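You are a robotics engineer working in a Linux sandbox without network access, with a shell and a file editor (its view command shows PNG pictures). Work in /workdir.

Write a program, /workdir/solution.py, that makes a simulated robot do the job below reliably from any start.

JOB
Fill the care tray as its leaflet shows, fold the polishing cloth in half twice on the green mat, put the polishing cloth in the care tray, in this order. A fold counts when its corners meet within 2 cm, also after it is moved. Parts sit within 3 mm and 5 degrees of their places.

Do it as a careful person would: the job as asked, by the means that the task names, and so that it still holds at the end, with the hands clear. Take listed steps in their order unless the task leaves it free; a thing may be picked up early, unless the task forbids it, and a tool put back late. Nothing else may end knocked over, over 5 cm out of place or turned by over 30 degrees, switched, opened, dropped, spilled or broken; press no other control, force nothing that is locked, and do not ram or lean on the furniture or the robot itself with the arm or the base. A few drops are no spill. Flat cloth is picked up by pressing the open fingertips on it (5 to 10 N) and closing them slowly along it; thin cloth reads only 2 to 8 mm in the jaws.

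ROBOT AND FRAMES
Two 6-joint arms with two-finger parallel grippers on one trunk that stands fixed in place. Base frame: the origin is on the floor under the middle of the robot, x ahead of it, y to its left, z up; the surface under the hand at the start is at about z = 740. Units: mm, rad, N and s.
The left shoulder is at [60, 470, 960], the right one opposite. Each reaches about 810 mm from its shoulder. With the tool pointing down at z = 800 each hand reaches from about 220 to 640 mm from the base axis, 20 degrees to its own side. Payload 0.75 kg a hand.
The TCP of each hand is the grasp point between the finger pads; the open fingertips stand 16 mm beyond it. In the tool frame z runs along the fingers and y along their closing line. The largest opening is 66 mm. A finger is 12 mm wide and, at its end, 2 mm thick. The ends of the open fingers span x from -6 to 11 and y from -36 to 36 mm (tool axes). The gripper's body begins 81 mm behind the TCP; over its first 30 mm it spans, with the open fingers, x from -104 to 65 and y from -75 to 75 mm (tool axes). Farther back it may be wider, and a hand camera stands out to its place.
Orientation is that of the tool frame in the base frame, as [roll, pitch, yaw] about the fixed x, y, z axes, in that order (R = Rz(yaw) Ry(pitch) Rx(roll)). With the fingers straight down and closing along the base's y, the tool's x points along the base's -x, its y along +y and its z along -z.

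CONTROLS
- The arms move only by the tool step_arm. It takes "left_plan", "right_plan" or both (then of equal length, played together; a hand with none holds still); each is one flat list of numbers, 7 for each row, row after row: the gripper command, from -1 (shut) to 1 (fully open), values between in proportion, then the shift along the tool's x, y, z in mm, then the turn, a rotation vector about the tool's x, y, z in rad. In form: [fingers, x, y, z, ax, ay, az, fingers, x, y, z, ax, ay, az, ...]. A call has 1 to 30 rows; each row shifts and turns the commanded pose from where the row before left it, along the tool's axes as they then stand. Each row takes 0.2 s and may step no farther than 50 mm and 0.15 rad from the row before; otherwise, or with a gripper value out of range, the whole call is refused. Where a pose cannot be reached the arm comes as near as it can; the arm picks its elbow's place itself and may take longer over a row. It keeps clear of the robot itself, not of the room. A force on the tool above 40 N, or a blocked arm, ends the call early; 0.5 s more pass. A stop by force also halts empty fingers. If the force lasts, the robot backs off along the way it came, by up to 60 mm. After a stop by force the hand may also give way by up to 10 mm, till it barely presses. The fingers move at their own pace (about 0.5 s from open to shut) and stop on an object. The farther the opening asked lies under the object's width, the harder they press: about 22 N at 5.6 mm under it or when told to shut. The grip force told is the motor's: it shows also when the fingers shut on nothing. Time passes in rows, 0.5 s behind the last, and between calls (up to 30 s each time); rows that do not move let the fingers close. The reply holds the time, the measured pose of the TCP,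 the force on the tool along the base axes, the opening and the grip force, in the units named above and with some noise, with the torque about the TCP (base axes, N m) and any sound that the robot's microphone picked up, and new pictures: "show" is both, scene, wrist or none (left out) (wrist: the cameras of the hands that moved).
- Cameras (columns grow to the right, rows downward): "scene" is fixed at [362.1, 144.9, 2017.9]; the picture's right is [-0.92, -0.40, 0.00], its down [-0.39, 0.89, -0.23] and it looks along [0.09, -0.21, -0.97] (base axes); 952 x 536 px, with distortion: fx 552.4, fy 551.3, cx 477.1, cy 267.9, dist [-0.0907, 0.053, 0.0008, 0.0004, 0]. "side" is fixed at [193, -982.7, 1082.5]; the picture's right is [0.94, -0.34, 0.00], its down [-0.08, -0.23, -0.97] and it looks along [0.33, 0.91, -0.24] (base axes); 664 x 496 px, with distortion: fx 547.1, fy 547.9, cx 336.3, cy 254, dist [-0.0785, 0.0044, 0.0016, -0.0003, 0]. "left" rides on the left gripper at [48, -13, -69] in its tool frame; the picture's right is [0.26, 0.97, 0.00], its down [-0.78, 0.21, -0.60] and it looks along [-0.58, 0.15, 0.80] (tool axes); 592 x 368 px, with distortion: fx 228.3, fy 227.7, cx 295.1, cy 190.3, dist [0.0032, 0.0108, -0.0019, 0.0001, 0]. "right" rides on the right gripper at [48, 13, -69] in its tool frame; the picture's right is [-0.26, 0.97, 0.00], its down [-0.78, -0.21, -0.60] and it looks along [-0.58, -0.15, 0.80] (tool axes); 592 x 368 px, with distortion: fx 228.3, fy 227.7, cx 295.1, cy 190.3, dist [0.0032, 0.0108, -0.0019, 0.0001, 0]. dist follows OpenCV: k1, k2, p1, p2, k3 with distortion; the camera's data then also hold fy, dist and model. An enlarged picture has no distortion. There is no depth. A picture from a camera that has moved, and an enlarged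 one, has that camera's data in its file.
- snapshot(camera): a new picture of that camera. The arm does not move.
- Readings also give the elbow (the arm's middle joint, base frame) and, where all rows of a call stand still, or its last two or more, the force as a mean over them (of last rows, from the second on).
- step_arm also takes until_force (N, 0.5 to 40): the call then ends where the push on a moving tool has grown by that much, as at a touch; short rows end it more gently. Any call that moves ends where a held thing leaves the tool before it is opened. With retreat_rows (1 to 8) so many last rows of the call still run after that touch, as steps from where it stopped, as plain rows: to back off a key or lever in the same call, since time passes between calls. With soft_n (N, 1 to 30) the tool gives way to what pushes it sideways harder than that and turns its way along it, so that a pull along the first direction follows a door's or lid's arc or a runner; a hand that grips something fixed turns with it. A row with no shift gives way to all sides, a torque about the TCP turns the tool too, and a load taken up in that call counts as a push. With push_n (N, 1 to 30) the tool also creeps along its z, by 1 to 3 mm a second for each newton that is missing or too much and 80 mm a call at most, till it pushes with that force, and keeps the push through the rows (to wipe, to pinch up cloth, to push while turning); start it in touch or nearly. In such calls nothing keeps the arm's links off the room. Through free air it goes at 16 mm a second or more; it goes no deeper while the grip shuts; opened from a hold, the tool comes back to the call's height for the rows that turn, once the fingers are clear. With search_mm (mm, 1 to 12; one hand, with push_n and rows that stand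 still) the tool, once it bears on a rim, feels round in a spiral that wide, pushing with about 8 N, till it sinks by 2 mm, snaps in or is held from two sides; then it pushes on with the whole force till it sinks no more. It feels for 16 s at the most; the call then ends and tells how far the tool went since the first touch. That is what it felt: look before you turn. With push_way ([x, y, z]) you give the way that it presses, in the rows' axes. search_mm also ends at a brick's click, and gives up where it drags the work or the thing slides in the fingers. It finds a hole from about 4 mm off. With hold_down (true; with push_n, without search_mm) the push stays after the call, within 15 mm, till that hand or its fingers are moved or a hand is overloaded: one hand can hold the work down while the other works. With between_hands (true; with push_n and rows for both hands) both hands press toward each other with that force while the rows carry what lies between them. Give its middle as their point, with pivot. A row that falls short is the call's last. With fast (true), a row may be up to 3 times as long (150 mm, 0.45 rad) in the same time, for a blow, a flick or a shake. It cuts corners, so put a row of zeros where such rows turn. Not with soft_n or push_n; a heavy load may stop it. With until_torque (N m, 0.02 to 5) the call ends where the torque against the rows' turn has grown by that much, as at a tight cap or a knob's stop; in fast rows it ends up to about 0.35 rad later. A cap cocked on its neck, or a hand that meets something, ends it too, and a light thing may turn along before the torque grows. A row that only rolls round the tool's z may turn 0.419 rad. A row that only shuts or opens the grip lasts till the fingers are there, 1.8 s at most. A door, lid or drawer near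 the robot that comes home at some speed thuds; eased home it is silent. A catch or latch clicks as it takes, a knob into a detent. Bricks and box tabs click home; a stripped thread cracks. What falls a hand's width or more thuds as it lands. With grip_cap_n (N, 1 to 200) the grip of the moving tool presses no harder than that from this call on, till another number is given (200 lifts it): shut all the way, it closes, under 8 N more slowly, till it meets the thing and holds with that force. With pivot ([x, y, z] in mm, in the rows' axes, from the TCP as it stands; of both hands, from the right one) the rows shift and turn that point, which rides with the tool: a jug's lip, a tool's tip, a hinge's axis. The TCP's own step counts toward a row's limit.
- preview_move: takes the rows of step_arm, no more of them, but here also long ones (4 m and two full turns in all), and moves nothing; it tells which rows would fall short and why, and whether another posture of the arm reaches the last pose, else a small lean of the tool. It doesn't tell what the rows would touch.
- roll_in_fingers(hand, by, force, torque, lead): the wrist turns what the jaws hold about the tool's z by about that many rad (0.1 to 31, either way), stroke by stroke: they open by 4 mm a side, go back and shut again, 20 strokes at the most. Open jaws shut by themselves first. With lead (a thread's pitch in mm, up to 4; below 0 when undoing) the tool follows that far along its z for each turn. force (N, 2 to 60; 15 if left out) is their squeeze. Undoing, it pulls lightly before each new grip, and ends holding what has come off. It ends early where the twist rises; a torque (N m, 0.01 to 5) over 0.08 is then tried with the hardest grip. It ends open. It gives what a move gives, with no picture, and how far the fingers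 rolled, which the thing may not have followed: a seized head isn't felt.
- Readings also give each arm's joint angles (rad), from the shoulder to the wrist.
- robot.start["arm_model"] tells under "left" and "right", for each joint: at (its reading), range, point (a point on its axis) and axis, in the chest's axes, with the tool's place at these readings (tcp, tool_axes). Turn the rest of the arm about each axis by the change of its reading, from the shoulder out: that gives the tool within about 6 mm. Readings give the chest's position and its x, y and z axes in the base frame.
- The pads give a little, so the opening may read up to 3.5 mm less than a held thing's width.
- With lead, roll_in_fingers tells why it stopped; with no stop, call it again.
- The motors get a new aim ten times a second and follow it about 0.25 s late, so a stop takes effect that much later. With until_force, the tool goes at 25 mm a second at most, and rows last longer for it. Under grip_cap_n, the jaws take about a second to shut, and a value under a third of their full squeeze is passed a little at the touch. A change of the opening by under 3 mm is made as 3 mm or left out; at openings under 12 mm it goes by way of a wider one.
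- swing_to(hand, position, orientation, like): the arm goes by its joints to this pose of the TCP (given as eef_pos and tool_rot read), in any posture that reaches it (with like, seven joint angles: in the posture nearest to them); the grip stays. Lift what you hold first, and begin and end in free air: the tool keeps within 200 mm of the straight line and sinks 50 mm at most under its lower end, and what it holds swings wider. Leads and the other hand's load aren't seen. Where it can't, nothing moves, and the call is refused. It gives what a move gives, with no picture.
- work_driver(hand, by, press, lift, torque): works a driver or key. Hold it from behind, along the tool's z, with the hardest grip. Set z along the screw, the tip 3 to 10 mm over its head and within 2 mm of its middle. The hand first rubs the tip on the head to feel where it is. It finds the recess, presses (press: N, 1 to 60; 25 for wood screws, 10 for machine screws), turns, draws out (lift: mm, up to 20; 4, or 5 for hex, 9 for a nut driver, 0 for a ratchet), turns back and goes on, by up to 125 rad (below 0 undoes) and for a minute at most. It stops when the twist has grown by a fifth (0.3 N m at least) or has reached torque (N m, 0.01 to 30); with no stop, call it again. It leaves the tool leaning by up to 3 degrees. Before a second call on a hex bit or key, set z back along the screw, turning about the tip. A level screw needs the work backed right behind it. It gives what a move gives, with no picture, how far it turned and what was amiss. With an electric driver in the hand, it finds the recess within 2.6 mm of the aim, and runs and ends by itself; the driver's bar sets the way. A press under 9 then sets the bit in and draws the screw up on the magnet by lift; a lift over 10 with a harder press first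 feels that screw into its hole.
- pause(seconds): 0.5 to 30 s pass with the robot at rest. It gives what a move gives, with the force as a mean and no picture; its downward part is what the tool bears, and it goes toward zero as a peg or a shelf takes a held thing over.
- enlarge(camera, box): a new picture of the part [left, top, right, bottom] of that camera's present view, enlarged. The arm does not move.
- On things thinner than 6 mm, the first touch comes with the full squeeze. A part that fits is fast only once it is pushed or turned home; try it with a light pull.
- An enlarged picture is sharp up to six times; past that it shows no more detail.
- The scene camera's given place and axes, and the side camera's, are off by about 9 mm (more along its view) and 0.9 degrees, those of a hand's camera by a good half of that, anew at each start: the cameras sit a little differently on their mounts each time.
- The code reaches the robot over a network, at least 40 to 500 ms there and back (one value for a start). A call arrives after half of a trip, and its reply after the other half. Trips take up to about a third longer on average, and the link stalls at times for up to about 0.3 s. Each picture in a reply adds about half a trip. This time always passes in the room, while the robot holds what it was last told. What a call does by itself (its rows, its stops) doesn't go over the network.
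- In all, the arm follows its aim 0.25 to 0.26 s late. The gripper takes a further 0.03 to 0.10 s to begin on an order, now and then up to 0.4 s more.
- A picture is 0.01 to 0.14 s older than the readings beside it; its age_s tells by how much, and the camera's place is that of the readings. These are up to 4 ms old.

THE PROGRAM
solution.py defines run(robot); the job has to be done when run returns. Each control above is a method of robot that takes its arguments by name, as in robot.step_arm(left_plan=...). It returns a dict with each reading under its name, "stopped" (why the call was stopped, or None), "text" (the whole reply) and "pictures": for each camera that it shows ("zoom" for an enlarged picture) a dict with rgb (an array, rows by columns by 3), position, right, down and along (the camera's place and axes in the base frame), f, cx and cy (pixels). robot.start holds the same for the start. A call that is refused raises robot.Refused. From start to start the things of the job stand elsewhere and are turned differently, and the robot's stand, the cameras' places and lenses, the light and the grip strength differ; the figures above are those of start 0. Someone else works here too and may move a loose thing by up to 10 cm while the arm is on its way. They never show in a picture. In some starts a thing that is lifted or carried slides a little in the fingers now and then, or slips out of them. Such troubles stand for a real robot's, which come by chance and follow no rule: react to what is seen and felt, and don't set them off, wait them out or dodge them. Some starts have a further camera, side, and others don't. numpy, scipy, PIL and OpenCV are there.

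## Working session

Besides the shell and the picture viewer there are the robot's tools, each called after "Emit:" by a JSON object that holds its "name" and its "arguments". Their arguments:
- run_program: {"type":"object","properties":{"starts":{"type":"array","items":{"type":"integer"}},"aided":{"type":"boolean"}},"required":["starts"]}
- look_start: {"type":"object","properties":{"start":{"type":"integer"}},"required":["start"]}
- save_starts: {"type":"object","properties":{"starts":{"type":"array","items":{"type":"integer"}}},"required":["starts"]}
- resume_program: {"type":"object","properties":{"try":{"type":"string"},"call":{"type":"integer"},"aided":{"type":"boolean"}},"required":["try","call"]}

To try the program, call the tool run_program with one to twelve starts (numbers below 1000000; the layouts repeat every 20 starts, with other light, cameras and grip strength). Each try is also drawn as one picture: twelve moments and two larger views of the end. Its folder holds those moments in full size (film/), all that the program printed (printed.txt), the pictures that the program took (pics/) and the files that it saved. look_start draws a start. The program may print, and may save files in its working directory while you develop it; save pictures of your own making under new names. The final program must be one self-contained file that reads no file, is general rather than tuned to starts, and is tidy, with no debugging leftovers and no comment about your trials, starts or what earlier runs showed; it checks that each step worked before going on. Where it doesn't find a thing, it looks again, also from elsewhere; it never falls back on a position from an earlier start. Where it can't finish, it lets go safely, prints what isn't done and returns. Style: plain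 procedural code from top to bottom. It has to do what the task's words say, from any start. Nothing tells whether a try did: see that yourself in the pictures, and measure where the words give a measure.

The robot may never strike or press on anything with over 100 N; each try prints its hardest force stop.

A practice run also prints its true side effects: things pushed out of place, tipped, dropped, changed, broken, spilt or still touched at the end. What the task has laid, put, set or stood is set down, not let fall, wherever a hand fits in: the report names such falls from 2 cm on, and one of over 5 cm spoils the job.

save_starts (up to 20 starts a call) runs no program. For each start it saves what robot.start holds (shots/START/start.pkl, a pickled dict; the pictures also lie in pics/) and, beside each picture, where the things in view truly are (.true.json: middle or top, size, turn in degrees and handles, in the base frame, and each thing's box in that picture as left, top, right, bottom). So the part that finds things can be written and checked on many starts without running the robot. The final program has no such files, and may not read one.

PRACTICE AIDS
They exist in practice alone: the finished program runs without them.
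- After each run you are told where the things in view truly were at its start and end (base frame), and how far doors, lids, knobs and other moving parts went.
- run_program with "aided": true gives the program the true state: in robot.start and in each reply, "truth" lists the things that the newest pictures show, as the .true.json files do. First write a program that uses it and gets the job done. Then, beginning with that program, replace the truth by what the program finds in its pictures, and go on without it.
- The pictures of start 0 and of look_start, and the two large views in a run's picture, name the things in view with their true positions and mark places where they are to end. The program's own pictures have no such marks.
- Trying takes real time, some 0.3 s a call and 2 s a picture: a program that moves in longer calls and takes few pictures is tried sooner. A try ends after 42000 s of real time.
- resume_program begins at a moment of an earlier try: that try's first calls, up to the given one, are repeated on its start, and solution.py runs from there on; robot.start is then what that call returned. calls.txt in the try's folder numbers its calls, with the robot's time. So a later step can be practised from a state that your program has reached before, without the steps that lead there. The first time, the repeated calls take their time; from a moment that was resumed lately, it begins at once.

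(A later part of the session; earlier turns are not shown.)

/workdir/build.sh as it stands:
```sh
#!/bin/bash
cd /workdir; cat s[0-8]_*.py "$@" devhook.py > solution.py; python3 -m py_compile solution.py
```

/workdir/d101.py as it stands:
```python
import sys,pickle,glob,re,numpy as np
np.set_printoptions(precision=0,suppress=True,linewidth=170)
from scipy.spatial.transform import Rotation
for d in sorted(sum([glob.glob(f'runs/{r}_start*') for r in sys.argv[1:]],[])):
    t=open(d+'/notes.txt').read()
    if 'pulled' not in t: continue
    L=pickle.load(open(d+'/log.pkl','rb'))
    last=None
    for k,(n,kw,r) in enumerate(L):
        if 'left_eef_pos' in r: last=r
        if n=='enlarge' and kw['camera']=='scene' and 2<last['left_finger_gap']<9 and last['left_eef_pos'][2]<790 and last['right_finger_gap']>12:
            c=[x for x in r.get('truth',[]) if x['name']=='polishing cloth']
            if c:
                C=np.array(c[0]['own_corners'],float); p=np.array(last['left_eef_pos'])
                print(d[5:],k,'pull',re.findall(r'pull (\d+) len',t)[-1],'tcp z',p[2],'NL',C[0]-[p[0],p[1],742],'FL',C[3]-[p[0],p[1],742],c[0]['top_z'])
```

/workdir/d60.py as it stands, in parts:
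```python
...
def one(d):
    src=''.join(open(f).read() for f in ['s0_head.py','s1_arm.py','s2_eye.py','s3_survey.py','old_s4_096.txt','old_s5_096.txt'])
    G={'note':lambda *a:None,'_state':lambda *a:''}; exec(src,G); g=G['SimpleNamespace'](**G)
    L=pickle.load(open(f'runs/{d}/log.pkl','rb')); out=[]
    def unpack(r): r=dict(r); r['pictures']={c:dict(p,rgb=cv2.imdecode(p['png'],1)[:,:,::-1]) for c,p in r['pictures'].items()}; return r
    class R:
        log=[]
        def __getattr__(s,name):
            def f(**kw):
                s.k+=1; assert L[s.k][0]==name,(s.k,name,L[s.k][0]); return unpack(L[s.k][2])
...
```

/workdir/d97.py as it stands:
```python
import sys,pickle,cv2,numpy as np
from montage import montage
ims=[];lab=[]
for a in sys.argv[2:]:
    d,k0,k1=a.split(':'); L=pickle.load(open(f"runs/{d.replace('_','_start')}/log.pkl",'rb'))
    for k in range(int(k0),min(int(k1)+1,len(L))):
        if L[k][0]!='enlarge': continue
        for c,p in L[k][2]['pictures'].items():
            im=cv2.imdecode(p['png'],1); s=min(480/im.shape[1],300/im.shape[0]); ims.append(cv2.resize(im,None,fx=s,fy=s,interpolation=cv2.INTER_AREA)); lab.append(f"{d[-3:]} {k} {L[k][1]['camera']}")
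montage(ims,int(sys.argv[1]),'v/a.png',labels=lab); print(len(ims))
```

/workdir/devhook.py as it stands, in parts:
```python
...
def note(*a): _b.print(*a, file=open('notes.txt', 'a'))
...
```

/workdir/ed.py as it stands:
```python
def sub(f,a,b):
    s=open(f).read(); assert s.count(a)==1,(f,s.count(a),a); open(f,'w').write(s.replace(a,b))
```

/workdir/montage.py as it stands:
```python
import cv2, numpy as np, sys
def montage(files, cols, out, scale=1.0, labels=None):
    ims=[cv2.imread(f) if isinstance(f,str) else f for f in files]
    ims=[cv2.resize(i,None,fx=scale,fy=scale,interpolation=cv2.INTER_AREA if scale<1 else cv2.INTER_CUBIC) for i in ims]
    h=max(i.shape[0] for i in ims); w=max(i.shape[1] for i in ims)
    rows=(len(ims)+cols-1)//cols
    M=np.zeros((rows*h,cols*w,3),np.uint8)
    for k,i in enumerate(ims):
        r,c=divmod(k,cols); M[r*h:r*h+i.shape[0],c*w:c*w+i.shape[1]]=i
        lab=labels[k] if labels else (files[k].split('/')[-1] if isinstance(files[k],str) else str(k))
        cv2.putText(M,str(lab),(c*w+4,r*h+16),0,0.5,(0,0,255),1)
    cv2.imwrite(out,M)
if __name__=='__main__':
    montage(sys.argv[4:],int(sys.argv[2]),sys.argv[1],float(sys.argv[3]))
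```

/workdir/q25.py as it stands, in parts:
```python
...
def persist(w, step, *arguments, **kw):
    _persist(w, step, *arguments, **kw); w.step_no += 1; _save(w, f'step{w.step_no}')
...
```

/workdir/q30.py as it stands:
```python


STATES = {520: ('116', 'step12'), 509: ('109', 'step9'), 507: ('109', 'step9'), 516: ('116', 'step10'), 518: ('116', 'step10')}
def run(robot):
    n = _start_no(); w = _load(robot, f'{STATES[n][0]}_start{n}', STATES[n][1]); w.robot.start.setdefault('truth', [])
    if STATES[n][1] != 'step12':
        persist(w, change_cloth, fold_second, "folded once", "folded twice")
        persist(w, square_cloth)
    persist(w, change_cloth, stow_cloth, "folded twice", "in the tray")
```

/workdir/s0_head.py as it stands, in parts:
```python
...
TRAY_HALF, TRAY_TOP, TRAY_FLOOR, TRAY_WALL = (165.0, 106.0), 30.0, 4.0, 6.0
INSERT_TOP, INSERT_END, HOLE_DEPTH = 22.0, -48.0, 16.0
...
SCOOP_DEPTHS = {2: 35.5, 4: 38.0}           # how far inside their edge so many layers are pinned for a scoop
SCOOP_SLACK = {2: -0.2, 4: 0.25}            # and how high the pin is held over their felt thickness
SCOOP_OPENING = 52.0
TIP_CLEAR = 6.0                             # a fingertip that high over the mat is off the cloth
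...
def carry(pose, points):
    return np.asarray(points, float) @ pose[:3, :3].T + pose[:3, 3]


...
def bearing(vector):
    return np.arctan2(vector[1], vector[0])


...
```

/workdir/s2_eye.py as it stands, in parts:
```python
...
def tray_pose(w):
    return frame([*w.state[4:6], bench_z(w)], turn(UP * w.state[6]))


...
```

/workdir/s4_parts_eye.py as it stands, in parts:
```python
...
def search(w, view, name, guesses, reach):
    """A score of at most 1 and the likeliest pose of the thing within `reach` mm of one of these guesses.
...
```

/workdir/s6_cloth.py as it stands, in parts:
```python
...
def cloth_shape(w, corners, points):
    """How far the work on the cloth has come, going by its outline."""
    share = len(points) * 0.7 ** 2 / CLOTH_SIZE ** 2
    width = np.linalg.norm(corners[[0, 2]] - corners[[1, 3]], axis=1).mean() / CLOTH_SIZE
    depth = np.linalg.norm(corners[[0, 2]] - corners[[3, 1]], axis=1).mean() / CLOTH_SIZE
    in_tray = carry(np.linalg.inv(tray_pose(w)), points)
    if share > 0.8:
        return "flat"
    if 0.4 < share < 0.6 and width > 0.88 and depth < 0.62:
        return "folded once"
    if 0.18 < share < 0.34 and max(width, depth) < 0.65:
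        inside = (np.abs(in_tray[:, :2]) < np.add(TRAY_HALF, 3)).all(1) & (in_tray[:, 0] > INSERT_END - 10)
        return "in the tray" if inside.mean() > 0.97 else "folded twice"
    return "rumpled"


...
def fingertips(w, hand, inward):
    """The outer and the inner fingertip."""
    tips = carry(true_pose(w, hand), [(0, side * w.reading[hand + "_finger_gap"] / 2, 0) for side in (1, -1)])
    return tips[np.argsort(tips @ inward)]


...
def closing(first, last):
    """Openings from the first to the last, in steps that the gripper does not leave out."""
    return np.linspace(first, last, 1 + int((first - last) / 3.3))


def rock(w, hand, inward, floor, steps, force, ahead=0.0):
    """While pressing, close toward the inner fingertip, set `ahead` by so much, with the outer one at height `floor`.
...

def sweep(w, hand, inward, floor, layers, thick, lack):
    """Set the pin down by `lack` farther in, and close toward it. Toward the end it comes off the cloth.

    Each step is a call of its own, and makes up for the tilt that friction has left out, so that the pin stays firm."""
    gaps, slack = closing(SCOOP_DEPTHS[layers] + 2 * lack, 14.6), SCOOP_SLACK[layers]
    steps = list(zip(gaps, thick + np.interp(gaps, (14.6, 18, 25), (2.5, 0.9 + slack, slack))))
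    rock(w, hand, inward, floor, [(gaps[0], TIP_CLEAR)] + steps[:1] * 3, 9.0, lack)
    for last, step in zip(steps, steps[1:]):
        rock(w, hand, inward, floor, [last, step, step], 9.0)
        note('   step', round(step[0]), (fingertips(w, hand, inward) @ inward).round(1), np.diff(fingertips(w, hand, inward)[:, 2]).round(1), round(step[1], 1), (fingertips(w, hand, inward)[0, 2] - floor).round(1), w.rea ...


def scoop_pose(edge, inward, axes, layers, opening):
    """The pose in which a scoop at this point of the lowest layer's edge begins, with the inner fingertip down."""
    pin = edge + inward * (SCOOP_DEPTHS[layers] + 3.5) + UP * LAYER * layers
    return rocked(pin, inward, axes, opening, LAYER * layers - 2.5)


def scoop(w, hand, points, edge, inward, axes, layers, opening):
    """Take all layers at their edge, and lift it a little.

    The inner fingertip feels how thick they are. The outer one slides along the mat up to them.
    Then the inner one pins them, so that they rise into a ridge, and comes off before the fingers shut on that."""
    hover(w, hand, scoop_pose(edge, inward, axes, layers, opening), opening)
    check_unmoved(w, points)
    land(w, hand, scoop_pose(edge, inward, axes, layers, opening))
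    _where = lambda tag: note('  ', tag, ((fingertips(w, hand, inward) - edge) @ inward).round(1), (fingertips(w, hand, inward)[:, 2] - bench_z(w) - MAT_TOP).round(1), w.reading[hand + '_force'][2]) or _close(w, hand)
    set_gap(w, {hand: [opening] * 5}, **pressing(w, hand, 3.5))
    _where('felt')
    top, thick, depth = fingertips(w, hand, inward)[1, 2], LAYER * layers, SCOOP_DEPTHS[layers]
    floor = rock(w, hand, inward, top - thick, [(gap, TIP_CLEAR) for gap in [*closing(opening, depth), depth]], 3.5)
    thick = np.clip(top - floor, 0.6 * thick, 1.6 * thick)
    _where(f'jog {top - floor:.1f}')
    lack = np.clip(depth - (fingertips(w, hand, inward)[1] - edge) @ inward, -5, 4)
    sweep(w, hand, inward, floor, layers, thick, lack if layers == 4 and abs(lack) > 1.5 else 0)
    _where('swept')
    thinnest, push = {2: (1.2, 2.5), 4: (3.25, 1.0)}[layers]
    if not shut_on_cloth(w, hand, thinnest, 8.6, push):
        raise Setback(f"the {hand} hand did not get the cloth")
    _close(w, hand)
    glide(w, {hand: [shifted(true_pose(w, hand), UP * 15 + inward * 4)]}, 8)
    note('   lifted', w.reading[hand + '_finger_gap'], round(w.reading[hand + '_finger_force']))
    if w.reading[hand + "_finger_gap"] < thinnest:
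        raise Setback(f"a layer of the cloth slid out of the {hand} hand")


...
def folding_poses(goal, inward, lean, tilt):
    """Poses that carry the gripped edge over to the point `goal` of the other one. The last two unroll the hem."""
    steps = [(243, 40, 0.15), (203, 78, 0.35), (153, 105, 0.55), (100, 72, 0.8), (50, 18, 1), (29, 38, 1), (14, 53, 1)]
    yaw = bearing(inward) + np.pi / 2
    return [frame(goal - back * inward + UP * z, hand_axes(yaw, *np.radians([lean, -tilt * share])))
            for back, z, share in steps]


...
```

```bash
cd /workdir && cut -c1-150 runs/117_start509/notes.txt; grep -E "FOLD|BAY|lifted" runs/109_start509/notes.txt; python3 d101.py 117; sed -i 's/<790 and/<830 and/' d101.py; python3 d101.py 117
```

```text
   cloth [[-170, 161], [-168, -125], [-26, -123], [-26, 163]] area 419
fold 2: left lean 0 tilt 12 pull 60 length 289
   outside 0
   land left [1.4 1.3]
   felt [-14.2  37. ] [3.3 2. ] 6.2
   jog 1.0 [-4.4 31. ] [1.  6.6] -0.1
   step 32 [-149.3 -117.6] [0.9] 0.8 0.3 [-1.7, 1.9, 14.7]
   step 29 [-147.6 -118.5] [0.6] 0.8 0.6 [-2.8, 4.4, 8.7]
   step 25 [-142.9 -117.4] [0.8] 0.8 0.4 [-2.8, 3.5, 9.6]
   step 22 [-138.8 -118.1] [1.3] 1.2 -0.5 [-2.7, 4.8, 17.0]
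   step 18 [-135.6 -118.7] [1.4] 1.7 -0.5 [-0.3, 2.4, 13.6]
   step 15 [-131.8 -119.1] [3.1] 3.5 -0.1 [-0.4, 2.0, 14.4]
   swept [19.4 32.1] [1.  4.1] 14.4
   closed 13.1 1
   shut 6.1 22
   lifted 6.1 22
   cloth [[-173, 58], [-171, -68], [-29, -62], [-30, 61]] area 182
   pulled [-2. 60.  0.] yaw -90.9 taut 259.8
FOLD1 gaps 4 4 [2, -1, -3] [-3, -2, -2] top 783.0
   laid [ 1.  1. -0.] 6.1
   cloth [[-173, 77], [-174, -64], [-30, -61], [-29, 79]] area 210
FOLD2 worst 15 from FR: NR [-3, -2, -2] NL [0, 11, 5] FL [-1, 6, 3] top 758.0
   cloth [[-173, 77], [-174, -64], [-30, -61], [-29, 79]] area 210
   corner [[0, 14], [-4, 1], [0, 3], [-1, 9]]
   layers [-0.25 12.8 ] 8.8 overhang 0 shift [  0. -10.] apart 12.8
   cloth [[-173, 77], [-174, -64], [-30, -62], [-29, 79]] area 210
   tray [-0.57  0.1   0.11]
carry: lean 0.0 overhang -1.9
   outside 0
   land right [-2.8  1.5]
   felt [-8.7 42.5] [3.1 4. ] 12.5
   jog 2.5 [ 0.1 39.1] [1.5 7.2] 9.2
   step 35 [-75.8 -41.3] [3.] 2.7 -0.1 [-3.4, -5.8, 13.4]
   step 31 [-69.7 -40.4] [2.7] 2.7 -0.1 [-0.8, -3.2, 13.1]
   step 28 [-67.8 -40.7] [2.5] 2.7 0.6 [-0.6, -2.1, 7.1]
   step 25 [-64.2 -40. ] [2.8] 2.8 -0.1 [1.0, -1.5, 13.0]
   step 21 [-59.7 -40.1] [3.] 3.2 -0.1 [1.1, 0.3, 12.6]
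   !! 46 stopped in row 7 (right hand): the held thing left the tool; the commanded pose is now the measured one
   step 18 [-59.7 -42.1] [3.5] 3.7 0.1 [-2.4, -4.0, 7.1]
   !! 47 stopped in row 1 (right hand): the held thing left the tool; the commanded pose is now the measured one
   step 15 [-52.8 -39.1] [5.2] 5.0 0.2 [-0.5, -0.6, 10.8]
   swept [27.3 41. ] [1.8 7. ] 10.8
   closed 14.7 0
   shut 3.8 22
   lifted 3.8 22
   tray [ 0.49  0.26 -0.03]
   over 3.8
   cloth [[-16, -250], [-19, -389], [116, -395], [129, -256]] area 208
BAY worst 15 from FR: NR [-5, 3, -2] NL [6, 12, 4] FL [3, 5, 2] top 761.0
   hull in bay [[-74.0, -85.0], [62.0, -90.0], [73.0, 52.0], [-71.0, 58.0]]
FOLD1 gaps 2 5 [0, 0, -2] [-4, -1, -2] top 750.0
   lifted 6.1 10
FOLD1 gaps 28 4 [2, -28, 0] [-3, -2, -2] top 761.0
FOLD2 worst 25 from FR: NR [-3, -2, -2] NL [-3, 15, 17] FL [-3, 1, 3] top 762.0
FOLD2 sq16 worst 20 from FR: NR [-2, 0, -2] NL [-5, 7, 17] FL [-4, -5, 3] top 762.0
   lifted 3.8 22
BAY worst 16 from FR: NR [-1, 2, -2] NL [0, 1, 14] FL [-1, -9, 1] top 764.0
117_start509 19 pull 60 tcp z 786.8 NL [53. 18. 10.] FL [51. 19. 13.] 783.0
117_start509 19 pull 60 tcp z 786.8 NL [53. 18. 10.] FL [51. 19. 13.] 783.0
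```

```bash
cd /workdir && cat > /tmp/e.py <<'E'
from ed import sub
f='s6_cloth.py'
sub(f,'''    in_tray = carry(np.linalg.inv(tray_pose(w)), points)
    if share > 0.8:''','''    in_tray = carry(np.linalg.inv(tray_pose(w)), points)
    if ((np.abs(in_tray[:, :2]) < np.add(TRAY_HALF, 3)).all(1) & (in_tray[:, 0] > INSERT_END - 10)).mean() > 0.97:
        return "in the tray" if 0.18 < share < 0.275 else "rumpled"
    if share > 0.8:''')
sub(f,'''        inside = (np.abs(in_tray[:, :2]) < np.add(TRAY_HALF, 3)).all(1) & (in_tray[:, 0] > INSERT_END - 10)
        return "in the tray" if inside.mean() > 0.97 else "folded twice"
''','''        return "folded twice"
''')
E
PYTHONPATH=. python3 /tmp/e.py; ./build.sh q30.py
```

```text
(no output)
```

Emit:
{"name": "resume_program", "arguments": {"try": "116_start520", "call": 337, "aided": true}}

```text
start 520: the program ran to its end; ended at 862 s after 48 calls; force stops 0; side effects: none; picture: runs/118_start520/film.png
truly, at the start (base frame, mm): polish tin middle [408.0, 77.0, 759.0], turned 51.0 degrees; oil bottle middle [417.0, 250.0, 784.0], turned 156.0 degrees; wax brush middle [477.0, 109.0, 781.0], turned 90.0 degrees; beech touch up pen middle [550.0, 120.0, 792.0], turned -90.0 degrees; white touch up pen middle [550.0, 200.0, 792.0], turned -90.0 degrees; beech filler stick middle [453.0, 163.0, 770.0], turned -42.0 degrees; white filler stick middle [630.0, 123.0, 770.0], turned 21.0 degrees; polishing cloth middle [532.0, -113.0, 744.0], its own corners [[380.0, 14.0, 743.0], [397.0, -263.0, 743.0], [683.0, -231.0, 743.0], [668.0, 24.0, 743.0]], 94% lying open; green mat top [520.0, -115.0, 742.0], turned -90.0 degrees; care tray top [576.0, -420.0, 744.0], turned -90.0 degrees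; care tray middle [520.0, -420.0, 755.0], turned -90.0 degrees; small drawer box middle [620.0, 480.0, 762.0], turned -90.0 degrees
truly, at the end (base frame, mm): polish tin middle [395.0, -354.0, 764.0], turned -63.0 degrees; oil bottle middle [444.0, -401.0, 790.0], turned 100.0 degrees; wax brush middle [381.0, -417.0, 787.0], turned 41.0 degrees; beech touch up pen middle [447.0, -455.0, 794.0], turned -120.0 degrees; white touch up pen middle [447.0, -500.0, 794.0], turned -129.0 degrees; beech filler stick middle [392.0, -456.0, 776.0], turned -90.0 degrees; white filler stick middle [393.0, -500.0, 776.0], turned -91.0 degrees; polishing cloth middle [565.0, -414.0, 754.0], its own corners [[635.0, -499.0, 748.0], [495.0, -312.0, 775.0], [615.0, -514.0, 745.0], [623.0, -512.0, 748.0]], 31% lying open; green mat top [520.0, -115.0, 742.0], turned -90.0 degrees; care tray top [574.0, -421.0, 744.0], turned -90.0 degrees; riser side middle [415.0, -730.0, 780.0], turned 90.0 degrees; riser divider middle [485.0, -730.0, 780.0], turned 90.0 degrees; care tray middle [518.0, -421.0, 755.0], turned -90.0 degrees; riser side middle [555.0, -730.0, 780.0], turned 90.0 degrees
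Trying again: the right hand did not get the cloth.
Traceback (most recent call last):
  File "solution.py", line 2187, in run
    try: _run(lg)
         ~~~~^^^^
  File "solution.py", line 2160, in run
    persist(w, change_cloth, stow_cloth, "folded twice", "in the tray")
    ~~~~~~~^^^^^^^^^^^^^^^^^^^^^^^^^^^^^^^^^^^^^^^^^^^^^^^^^^^^^^^^^^^^
  File "solution.py", line 2116, in persist
    return step(w, *arguments)
  File "solution.py", line 2107, in change_cloth
    raise Stuck(f"the cloth is {shape} instead of {after}")
<run_path>.Stuck: the cloth is rumpled instead of in the tray
cpu 2.8
```

```bash
cd /workdir; cut -c1-150 runs/118_start520/notes.txt; python3 d97.py 3 116_520:308:340 118_520:0:48
```

```text
   cloth [[-154, -11], [-173, -145], [-27, -165], [-14, -25]] area 211
   tray [ 0.89 -0.02  0.21]
carry: lean 0.0 overhang -0.7
   outside 0
   land right [ 0.3 -1.7]
   felt [-12.1  39.6] [4.2 4.1] 4.1
   jog 3.4 [ 1.9 39.8] [0.7 6.9] 10.9
   step 30 [-218.2 -187.9] [3.2] 3.6 0.1 [-5.4, -6.9, 13.9]
   !! 13 stopped in row 7 (right hand): the held thing left the tool; the commanded pose is now the measured one
   step 26 [-212.  -186.9] [3.3] 3.6 0.4 [-0.5, 0.2, 1.4]
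   step 22 [-211.4 -189.6] [3.9] 3.9 0.3 [-3.7, -2.3, 14.7]
   step 19 [-206.3 -189.4] [4.2] 4.4 0.4 [-3.5, -3.4, 14.9]
   step 15 [-205.1 -192.2] [5.6] 5.9 0.6 [-4.7, -6.0, 13.2]
   swept [16.3 29.3] [1.3 6.9] 13.2
   closed 14.1 1
   weak 10.9 22.9
   shut 10.2 24
SETBACK the right hand did not get the cloth 20
   cloth [[-154, -15], [-165, -153], [-26, -167], [-13, -27]] area 209
   tray [ 0.11 -0.07  0.03]
carry: lean 0.0 overhang -0.7
   outside 0
   land right [-1.  -0.6]
   felt [-10.4  41.4] [4.1 4.5] 3.8
   jog 3.6 [ 2.3 40. ] [0.9 6.8] 14.1
   step 30 [-271.4 -241.7] [3.5] 3.8 -0.1 [-4.6, -5.5, 15.8]
   !! 33 stopped in row 7 (right hand): the held thing left the tool; the commanded pose is now the measured one
   step 26 [-264.6 -240.1] [3.3] 3.8 0.5 [-0.2, 0.5, 0.9]
   step 22 [-264.5 -242.6] [4.] 4.2 -0.0 [-1.7, -2.0, 13.9]
   step 18 [-264.3 -247. ] [4.5] 4.7 0.3 [-4.8, -4.5, 16.2]
   step 15 [-254.3 -242.5] [5.5] 6.1 0.8 [-1.9, -1.3, 6.4]
   swept [20.3 32.1] [1.7 7.2] 6.4
   closed 13.0 0
   weak 6.7 8.0
   shut 6.1 15
   lifted 5.1 24
   tray [-0.55  0.16 -0.02]
   over 5.1
   cloth [[-19, -207], [-18, -382], [103, -397], [124, -261]] area 234
BAY worst 239 from FR: NR [-119, 203, 30] NL [20, 15, 3] FL [8, 2, 3] top 791.0
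   hull in bay [[-78.0, 109.0], [-72.0, -76.0], [50.0, -91.0], [72.0, 47.0]]
16
```

View /workdir/v/a.png

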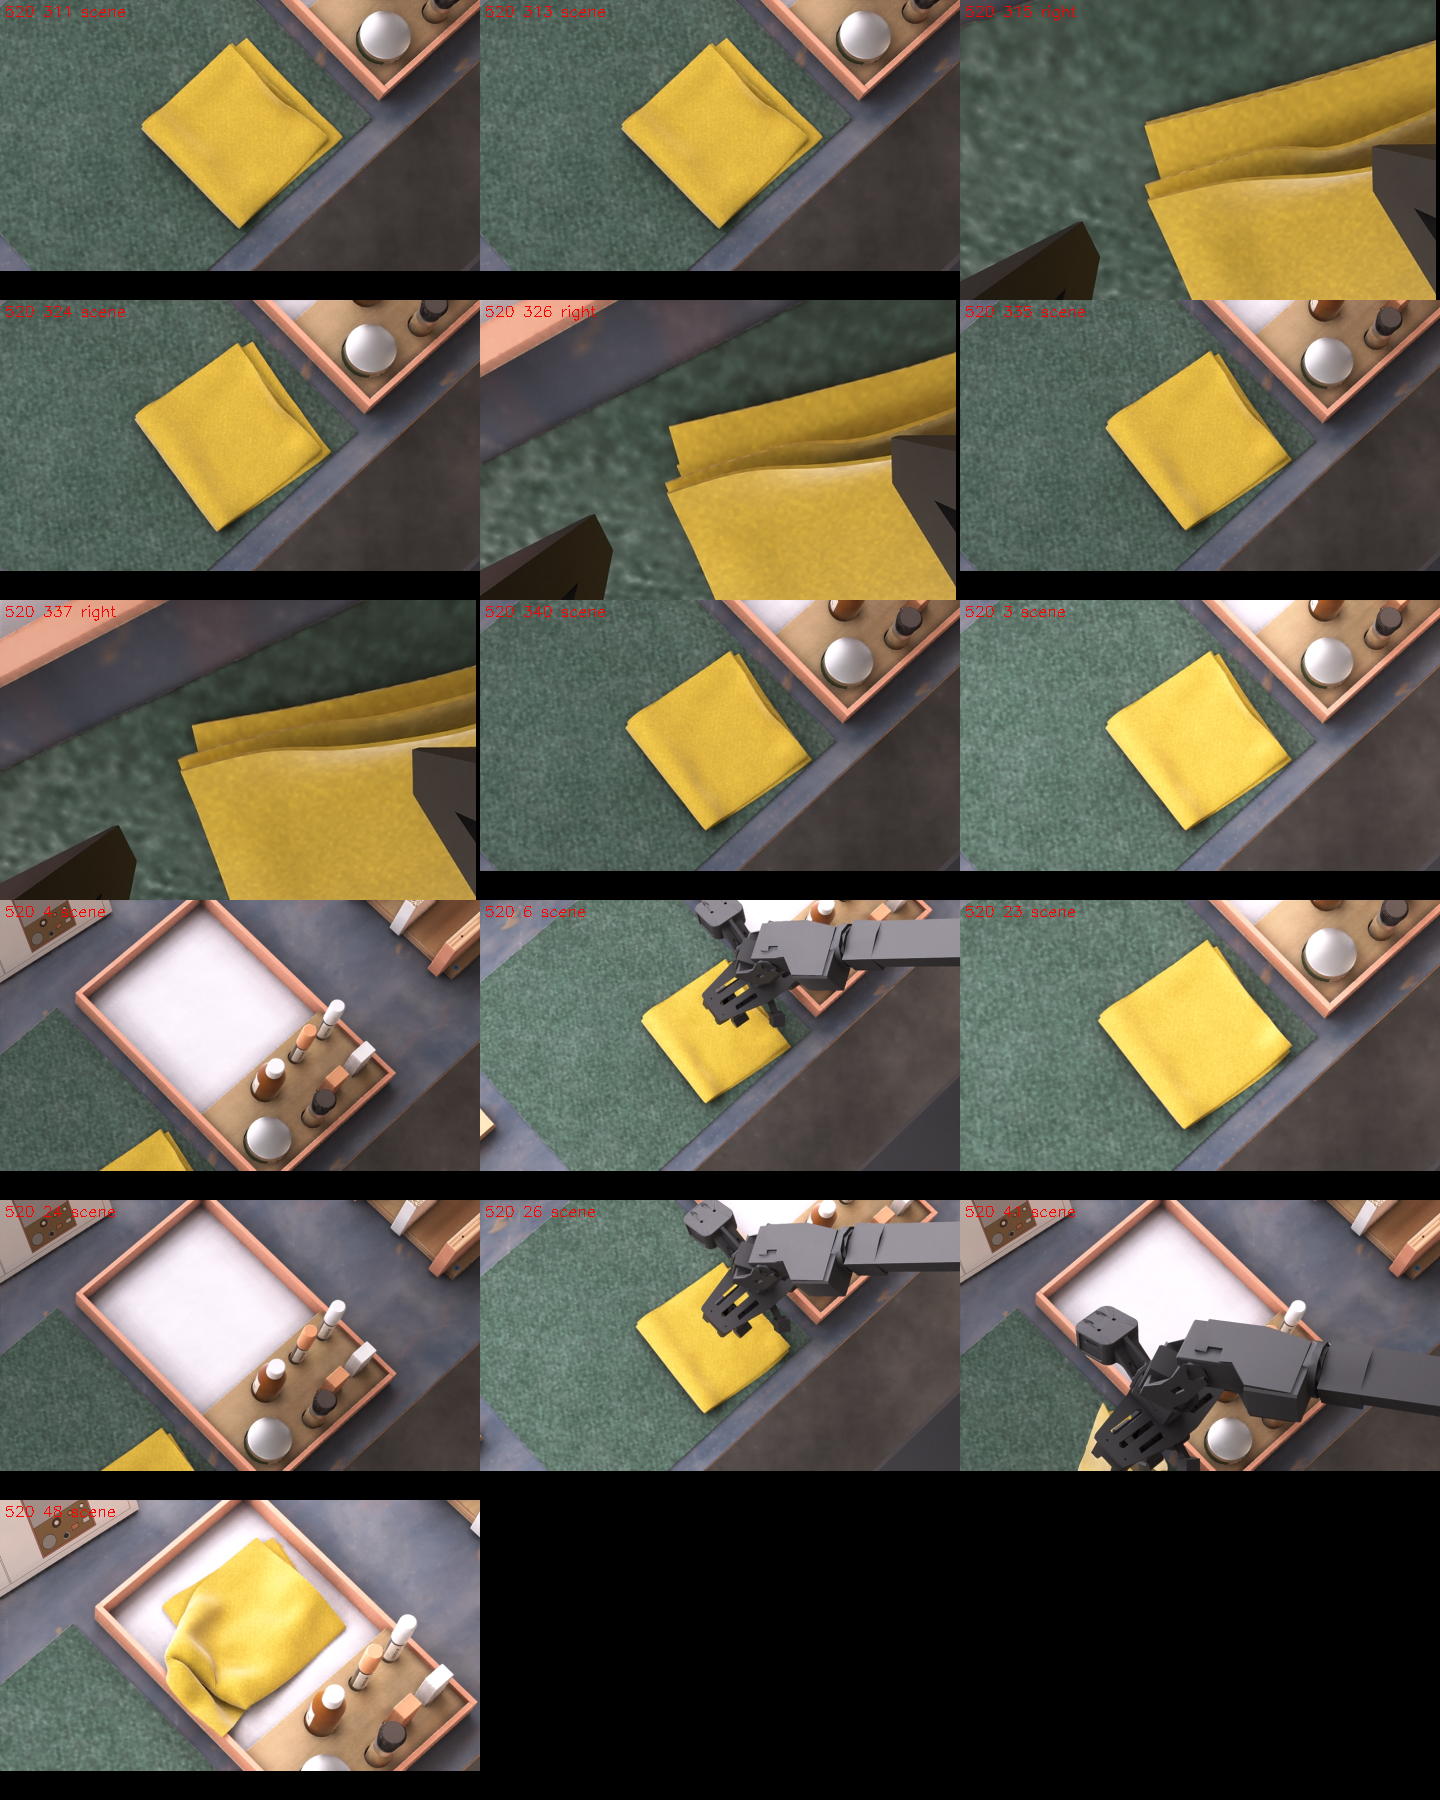

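```bash
cd /workdir && python3 - <<'E'
import glob,re,numpy as np,collections
R=collections.defaultdict(lambda:{'left':[],'right':[]})
for d in sorted(glob.glob('runs/*_start*')):
    try: t=open(d+'/notes.txt').read()
    except: continue
    if int(d[5:8])<72 or 'fold 2:' not in t: continue
    b=t.split('fold 2:')[-1]
    m=re.search(r'FOLD2 worst (\d+) from FR: NR (\[.*?\]) NL (\[.*?\]) FL (\[.*?\])',b); l=re.search(r'lifted (\S+)',b)
    if not m or not l: continue
    R[d[5:8]][b.split()[0]].append((d[-3:],b.splitlines()[0][:30],float(l[1]),eval(m[3]),eval(m[4])))
for r,v in R.items():
    if v['right']:
        L=[x for x in v['left'] if 4<x[2]<8]
        print(r,'left n',len(L),'NL',np.mean([x[3] for x in L],0).round(1) if L else '', 'FL',np.mean([x[4] for x in L],0).round(1) if L else '')
        for x in v['right']: print('    ',x)
E
ls runs/107_start500/pics | tail -22 | tr '\n' ' '; ls runs/103_start440/pics | tail -22 | tr '\n' ' '; sed -n '/fold 2:/,/FOLD2/p' runs/116_start520/notes.txt | cut -c1-120;  sed -n '/fold 2:/,/FOLD2/p' runs/098_start420/notes.txt | cut -c1-120
```

```text
072 left n 5 NL [-1.8  8.2  9.6] FL [-1.8  0.2  4. ]
     ('rt0', ' right lean 12 tilt -12 pull 0', 4.0, [-3, 8, 9], [-4, -4, 5])
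     ('rt1', ' right lean 18 tilt -12 pull 0', 4.0, [3, 13, 14], [0, 3, 4])
075 left n 8 NL [-11.1  -1.4  10.5] FL [-12.  -15.6   3.9]
     ('100', ' right lean 24 tilt 0 pull 0 l', 3.8, [-6, 2, 7], [-4, -5, 4])
076 left n 7 NL [-14.3   3.4  11.3] FL [-9.  -6.6  4. ]
     ('120', ' right lean 24 tilt 0 pull 0 l', 4.6, [-5, 3, 14], [-2, -3, 4])
096 left n 7 NL [-4.   7.6  8.9] FL [-3.4  3.1  5. ]
     ('400', ' right lean 24 tilt 0 pull 0 l', 3.1, [1, 18, 8], [1, 4, 6])
098 left n 9 NL [-3.1  8.   7.1] FL [-2.8  2.9  3.4]
     ('420', ' right lean 24 tilt 0 pull 0 l', 4.2, [-3, 10, 10], [0, 5, 7])
116 left n 11 NL [-4.5  9.   9.7] FL [-5.2  1.5  3.9]
     ('520', ' right lean 24 tilt 0 pull 0 l', 5.1, [6, 20, 7], [6, 16, 4])
343_zoom.json 343_zoom.png 344_scene.json 344_scene.png 345_zoom.json 345_zoom.png 347_zoom.json 347_zoom.png 349_scene.json 349_scene.png 350_zoom.json 350_zoom.png 351_zoom.json 351_zoom.png 353_zoom.json 353_zoom.png 362_zoom.json 362_zoom.png 369_scene.json 369_scene.png 370_zoom.json 370_zoom.png 348_zoom.json 348_zoom.png 356_scene.json 356_scene.png 357_zoom.json 357_zoom.png 359_zoom.json 359_zoom.png 361_scene.json 361_scene.png 362_zoom.json 362_zoom.png 363_zoom.json 363_zoom.png 365_zoom.json 365_zoom.png 375_zoom.json 375_zoom.png 382_scene.json 382_scene.png 383_zoom.json 383_zoom.png fold 2: right lean 24 tilt 0 pull 0 length 289
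   outside 0
   land right [-2.1 -0.4]
   felt [-14.1  38.9] [7.2 5.9] 11.0
   jog 0.9 [ 0.6 36. ] [ 5.  10.3] 5.4
   step 32 [-28.    3.7] [0.7] 0.7
   step 29 [-23.8   2.9] [0.7] 0.7
   step 25 [-20.6   2.8] [0.6] 0.7
   step 22 [-16.7   3. ] [1.] 1.1
   step 18 [-14.   3.] [1.5] 1.6
   step 15 [-13.2   1. ] [3.3] 3.4
   swept [17.6 31.8] [5.2 8.5] 6.9
   closed 14.6 2
   weak 7.0 4.7
   shut 5.3 24
   lifted 5.1 24
   laid [ 2.  1. -2.] 5.1
   cloth [[-167, -3], [-168, -144], [-27, -144], [-23, -2]] area 211
FOLD2 worst 23 from FR: NR [0, 0, -2] NL [6, 20, 7] FL [6, 16, 4] top 762.0
fold 2: right lean 24 tilt 0 pull 0 length 289
   outside 0
   land right [-1.7  0.8]
   felt [-16.2  36.2] [6.1 4.9] 11.7
   jog 0.8 [-2.7 33. ] [4.1 9.3] 5.4
   swept [25.9 30. ] [4.1 5. ] 12.8
   closed 4.2 34
   shut 4.2 33
   lifted 4.2 33
   laid [-1. -2.  0.] 4.0
   cloth [[-168, -2], [-172, -142], [-30, -145], [-25, -5]] area 207
FOLD2 worst 16 from FR: NR [0, 0, -2] NL [-3, 10, 10] FL [0, 5, 7] top 762.0
```

```bash
cd /workdir && cat > /tmp/e.py <<'E'
from ed import sub
f='s6_cloth.py'
sub(f,'''    """Poses that carry the gripped edge over to the point `goal` of the other one. The last two unroll the hem."""
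    steps = [(243, 40, 0.15), (203, 78, 0.35), (153, 105, 0.55), (100, 72, 0.8), (50, 18, 1), (29, 38, 1), (14, 53, 1)]
    yaw = bearing(inward) + np.pi / 2
''','''    """Poses that carry the gripped edge over to the point `goal` of the other one. The last two unroll the hem.

    The hem lands farther from a tilted hand, and less far from a leaning one."""
    steps = [(239, 40, 0.15), (199, 78, 0.35), (149, 105, 0.55), (96, 72, 0.8), (46, 18, 1), (25, 38, 1), (10, 53, 1)]
    yaw, goal = bearing(inward) + np.pi / 2, goal + inward * (lean - tilt) / 4
''')
sub('q30.py','''    persist(w, change_cloth, stow_cloth''','''    else: w.overhang += 4.2
    persist(w, change_cloth, stow_cloth''')
E
PYTHONPATH=. python3 /tmp/e.py; ./build.sh q30.py; cat q30.py
```

```text
STATES = {520: ('116', 'step12'), 509: ('109', 'step9'), 507: ('109', 'step9'), 516: ('116', 'step10'), 518: ('116', 'step10')}
def run(robot):
    n = _start_no(); w = _load(robot, f'{STATES[n][0]}_start{n}', STATES[n][1]); w.robot.start.setdefault('truth', [])
    if STATES[n][1] != 'step12':
        persist(w, change_cloth, fold_second, "folded once", "folded twice")
        persist(w, square_cloth)
    else: w.overhang += 4.2
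    persist(w, change_cloth, stow_cloth, "folded twice", "in the tray")
```

Emit:
{"name": "resume_program", "arguments": {"try": "116_start520", "call": 337, "aided": true}}

```text
start 520: the program ran to its end; ended at 858 s after 48 calls; force stops 0; side effects: none; picture: runs/119_start520/film.png
truly, at the start (base frame, mm): polish tin middle [408.0, 77.0, 759.0], turned 51.0 degrees; oil bottle middle [417.0, 250.0, 784.0], turned 156.0 degrees; wax brush middle [477.0, 109.0, 781.0], turned 90.0 degrees; beech touch up pen middle [550.0, 120.0, 792.0], turned -90.0 degrees; white touch up pen middle [550.0, 200.0, 792.0], turned -90.0 degrees; beech filler stick middle [453.0, 163.0, 770.0], turned -42.0 degrees; white filler stick middle [630.0, 123.0, 770.0], turned 21.0 degrees; polishing cloth middle [532.0, -113.0, 744.0], its own corners [[380.0, 14.0, 743.0], [397.0, -263.0, 743.0], [683.0, -231.0, 743.0], [668.0, 24.0, 743.0]], 94% lying open; green mat top [520.0, -115.0, 742.0], turned -90.0 degrees; care tray top [576.0, -420.0, 744.0], turned -90.0 degrees; care tray middle [520.0, -420.0, 755.0], turned -90.0 degrees; small drawer box middle [620.0, 480.0, 762.0], turned -90.0 degrees
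truly, at the end (base frame, mm): polish tin middle [395.0, -354.0, 764.0], turned -63.0 degrees; oil bottle middle [444.0, -401.0, 790.0], turned 100.0 degrees; wax brush middle [381.0, -417.0, 787.0], turned 41.0 degrees; beech touch up pen middle [447.0, -455.0, 794.0], turned -120.0 degrees; white touch up pen middle [447.0, -500.0, 794.0], turned -129.0 degrees; beech filler stick middle [392.0, -456.0, 776.0], turned -90.0 degrees; white filler stick middle [393.0, -500.0, 776.0], turned -91.0 degrees; polishing cloth middle [571.0, -429.0, 750.0], its own corners [[636.0, -500.0, 753.0], [637.0, -492.0, 745.0], [624.0, -508.0, 745.0], [636.0, -502.0, 751.0]], 26% lying open; green mat top [520.0, -115.0, 742.0], turned -90.0 degrees; care tray top [574.0, -421.0, 744.0], turned -90.0 degrees; riser side middle [415.0, -730.0, 780.0], turned 90.0 degrees; riser divider middle [485.0, -730.0, 780.0], turned 90.0 degrees; care tray middle [518.0, -421.0, 755.0], turned -90.0 degrees; riser side middle [555.0, -730.0, 780.0], turned 90.0 degrees
Trying again: the right hand did not get the cloth.
cpu 2.7
```

```bash
cd /workdir && cut -c1-150 runs/119_start520/notes.txt
```

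```text
   cloth [[-154, -11], [-173, -145], [-27, -165], [-14, -25]] area 211
   tray [ 0.9  -0.03  0.21]
carry: lean 0.0 overhang 3.5
   outside 0
   land right [ 0.2 -0.9]
   felt [-11.6  40.1] [3.8 3.9] 4.7
   jog 3.2 [-0.  38.5] [0.7 6.7] 13.8
   !! 12 stopped in row 7 (right hand): the held thing left the tool; the commanded pose is now the measured one
   step 35 [-214.3 -180.8] [3.] 3.4 0.2 [-2.3, -0.9, 6.5]
   step 31 [-213.1 -181.8] [3.4] 3.4 0.1 [-2.3, -3.6, 11.2]
   step 28 [-213.1 -184.8] [3.4] 3.4 0.1 [-6.4, -5.5, 15.1]
   !! 15 stopped in row 7 (right hand): the held thing left the tool; the commanded pose is now the measured one
   step 25 [-204.9 -182.2] [3.3] 3.5 0.5 [-0.6, 0.2, 3.4]
   step 21 [-204.8 -183.8] [3.8] 3.9 0.0 [-4.6, -3.9, 12.6]
   step 18 [-205.1 -187.5] [4.4] 4.4 0.2 [-4.6, -6.9, 15.4]
   !! 18 stopped in row 5 (right hand): the held thing left the tool; the commanded pose is now the measured one
   step 15 [-200.2 -188.2] [5.2] 5.7 0.6 [-4.7, -3.4, 10.7]
   swept [17.1 29.1] [1.3 6.5] 10.7
   closed 13.1 0
   shut 3.2 24
SETBACK the right hand did not get the cloth 22
   cloth [[-154, -17], [-159, -156], [-22, -167], [-14, -22]] area 210
   tray [ 0.06  0.07 -0.  ]
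carry: lean 0.0 overhang 3.5
   outside 0
   land right [-2.   1.5]
   felt [-8.9 43.1] [3.2 3.8] 4.9
   jog 2.7 [ 4.1 42.2] [1.1 7.3] 14.9
   step 26 [-255.5 -231. ] [2.8] 3.0 -0.1 [-4.0, -3.1, 11.1]
   step 22 [-252.2 -230.6] [3.2] 3.3 -0.2 [-3.7, -4.6, 16.6]
   step 18 [-249.8 -232.8] [3.5] 3.8 0.0 [-2.5, -3.3, 11.6]
   step 15 [-249.7 -236.7] [5.] 5.2 0.3 [-3.1, -6.4, 11.8]
   swept [17.9 30.9] [1.4 6.4] 11.8
   closed 13.9 2
   shut 3.4 24
   lifted 3.4 24
   tray [-0.36 -0.01 -0.  ]
   over 3.4
   cloth [[-20, -246], [-18, -390], [117, -389], [123, -247]] area 202
BAY worst 21 from FR: NR [13, 16, 0] NL [12, 8, 8] FL [12, 6, 6] top 771.0
   hull in bay [[-75.0, 64.0], [-75.0, -76.0], [63.0, -81.0], [68.0, 63.0]]
```

```bash
cd /workdir && python3 - <<'E'
import glob,re,numpy as np
P=[]
for d in sorted(sum([glob.glob(f'runs/{r}_start*') for r in ('096','098','104','108','109','116')],[])):
    try: t=open(d+'/notes.txt').read()
    except: continue
    a=re.findall(r'jog (\S+)',t.split('carry: lean')[0]); b=re.findall(r'jog (\S+)',''.join(t.split('carry: lean')[1:]))
    if a and b: P.append((float(a[0]),float(b[0])))
P=np.array(P); print(len(P),P.mean(0),P.std(0),np.percentile(P,[5,50,95],axis=0).T)
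E
grep -h -E "jog|step" runs/116_start51[2-9]/notes.txt | grep -v check | awk '/jog/{printf "\n%s: ",$2} /step/{printf "%s ", $(NF-1)}' | grep "\["
```

```text
54 [1.42222222 2.73148148] [0.28974233 0.35003919] [[0.9 1.4 1.9]
 [2.2 2.7 3.3]]
1.4: [1.3] [1.] [1.2] [1.5] [1.8] [3.9] 
1.9: [1.7] [1.7] [1.5] [1.9] [2.4] [3.9] 
1.4: [1.2] [1.2] [1.3] [1.5] [2.] [3.7] 
0.7: [0.6] [0.6] [0.6] [0.9] [1.5] [3.1] 
1.1: [1.1] [0.8] [0.8] [1.2] [1.8] [3.7] 
1.3: [1.1] [1.] [1.] [1.4] [1.7] [3.8] 
0.9: [0.7] [0.6] [0.6] [0.9] [1.4] [3.4] 
1.5: [1.3] [1.2] [1.2] [1.9] [2.2] [3.4] 
```

```bash
cd /workdir && cat > /tmp/e.py <<'E'
from ed import sub
f='s6_cloth.py'; s=open(f).read()
a=s.index('def sweep('); b=s.index('def scoop_pose(')
s=s[:a]+'''def sweep(w, hand, inward, floor, thick, depth, lack):
    """Set the pin down by `lack` farther in, and close toward it. Toward the end it comes off the cloth.

    Each step makes up for the tilt that friction has left out. If the pin slides, it is set lower."""
    gaps = closing(depth + 2 * lack, 14.6)
    climbs = thick + np.interp(gaps, (14.6, 18, 25), (2.5, 0.7, -0.2))
    rock(w, hand, inward, floor, [(gaps[0], TIP_CLEAR)] + [(gaps[0], climbs[0])] * 3, 9.0, lack)
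    for step in range(1, len(gaps)):
        pin = fingertips(w, hand, inward)[1]
        rock(w, hand, inward, floor, [(gaps[k], climbs[k]) for k in (step - 1, step, step)], 9.0)
        note('   step', round(gaps[step]), ((fingertips(w, hand, inward) - pin) @ inward).round(1), np.diff(fingertips(w, hand, inward)[:, 2]).round(1), round(climbs[step], 1), (fingertips(w, hand, inward)[0, 2] - floor).round(1), w.reading[hand + '_force'])
        if (pin - fingertips(w, hand, inward)[1]) @ inward > 1:
            climbs -= 0.3


'''+s[b:]
open(f,'w').write(s)
sub(f,"    thick = np.clip(top - floor, 0.6 * thick, 1.6 * thick)\n","    thick = (thick + np.clip(top - floor, 0.5 * thick, 1.6 * thick)) / 2\n")
sub(f,"sweep(w, hand, inward, floor, layers, thick, lack if","sweep(w, hand, inward, floor, thick, depth, lack if")
sub('s0_head.py','SCOOP_SLACK = {2: -0.2, 4: 0.25}            # and how high the pin is held over their felt thickness\n','')
E
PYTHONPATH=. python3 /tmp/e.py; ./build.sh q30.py
```

```text
(no output)
```

Emit:
{"name": "resume_program", "arguments": {"try": "116_start520", "call": 337, "aided": true}}

```text
start 520: the program ran to its end; ended at 816 s after 27 calls; force stops 0; side effects: none; picture: runs/120_start520/film.png
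truly, at the start (base frame, mm): polish tin middle [408.0, 77.0, 759.0], turned 51.0 degrees; oil bottle middle [417.0, 250.0, 784.0], turned 156.0 degrees; wax brush middle [477.0, 109.0, 781.0], turned 90.0 degrees; beech touch up pen middle [550.0, 120.0, 792.0], turned -90.0 degrees; white touch up pen middle [550.0, 200.0, 792.0], turned -90.0 degrees; beech filler stick middle [453.0, 163.0, 770.0], turned -42.0 degrees; white filler stick middle [630.0, 123.0, 770.0], turned 21.0 degrees; polishing cloth middle [532.0, -113.0, 744.0], its own corners [[380.0, 14.0, 743.0], [397.0, -263.0, 743.0], [683.0, -231.0, 743.0], [668.0, 24.0, 743.0]], 94% lying open; green mat top [520.0, -115.0, 742.0], turned -90.0 degrees; care tray top [576.0, -420.0, 744.0], turned -90.0 degrees; care tray middle [520.0, -420.0, 755.0], turned -90.0 degrees; small drawer box middle [620.0, 480.0, 762.0], turned -90.0 degrees
truly, at the end (base frame, mm): polish tin middle [395.0, -354.0, 764.0], turned -63.0 degrees; oil bottle middle [444.0, -401.0, 790.0], turned 100.0 degrees; wax brush middle [381.0, -417.0, 787.0], turned 41.0 degrees; beech touch up pen middle [447.0, -455.0, 794.0], turned -120.0 degrees; white touch up pen middle [447.0, -500.0, 794.0], turned -129.0 degrees; beech filler stick middle [392.0, -456.0, 776.0], turned -90.0 degrees; white filler stick middle [393.0, -500.0, 776.0], turned -91.0 degrees; polishing cloth middle [574.0, -433.0, 750.0], its own corners [[645.0, -501.0, 751.0], [630.0, -499.0, 745.0], [630.0, -512.0, 745.0], [642.0, -504.0, 750.0]], 26% lying open; green mat top [520.0, -115.0, 742.0], turned -90.0 degrees; care tray top [574.0, -421.0, 744.0], turned -90.0 degrees; riser side middle [415.0, -730.0, 780.0], turned 90.0 degrees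; riser divider middle [485.0, -730.0, 780.0], turned 90.0 degrees; care tray middle [518.0, -421.0, 755.0], turned -90.0 degrees; riser side middle [555.0, -730.0, 780.0], turned 90.0 degrees
cpu 1.7
```

```bash
cd /workdir && cut -c1-150 runs/120_start520/notes.txt
```

```text
   cloth [[-154, -11], [-173, -145], [-27, -165], [-14, -25]] area 211
   tray [ 0.9  -0.03  0.21]
carry: lean 0.0 overhang 3.5
   outside 0
   land right [ 0.2 -0.8]
   felt [-11.4  40.3] [3.8 3.9] 4.9
   jog 3.2 [ 2.4 40.1] [0.7 6.8] 14.7
   step 30 [-28.9  -0.8] [2.5] 2.8 0.4 [-2.5, -2.7, 10.6]
   !! 13 stopped in row 7 (right hand): the held thing left the tool; the commanded pose is now the measured one
   step 26 [-24.1   1.6] [2.8] 2.8 0.3 [-1.7, -2.1, 6.7]
   step 22 [-21.8  -0.7] [3.1] 3.1 0.2 [-1.4, -1.5, 12.4]
   step 18 [-19.4  -1.9] [3.5] 3.6 0.4 [-2.2, -3.4, 14.2]
   step 15 [-14.4  -1.5] [4.9] 5.2 0.6 [-1.8, -4.8, 13.2]
   swept [20.5 33.4] [1.3 6.2] 13.2
   closed 13.8 0
   shut 3.5 24
   lifted 3.5 24
   tray [-0.3   0.19 -0.03]
   over 3.4
   cloth [[-17, -249], [-14, -391], [125, -388], [127, -252]] area 204
BAY worst 20 from FR: NR [0, 13, 0] NL [15, 11, 6] FL [12, 8, 5] top 764.0
   hull in bay [[-71.0, 61.0], [-70.0, -79.0], [69.0, -83.0], [72.0, 60.0]]
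```

```bash
cd /workdir && ./build.sh r1.py && python3 final.py /tmp/clean.py; cat r1.py
```

```text
unused top: []
2108 lines; longest 121

_begin, _persist = begin, persist
def begin(robot):
    w = _begin(robot); m = _truth(robot.start).get('green mat_top'); w.true_mat = m['top'] if m else None; w.step_no = 0
    return w
def persist(w, step, *arguments, **kw):
    _persist(w, step, *arguments, **kw); w.step_no += 1; _save(w, f'step{w.step_no}')
```

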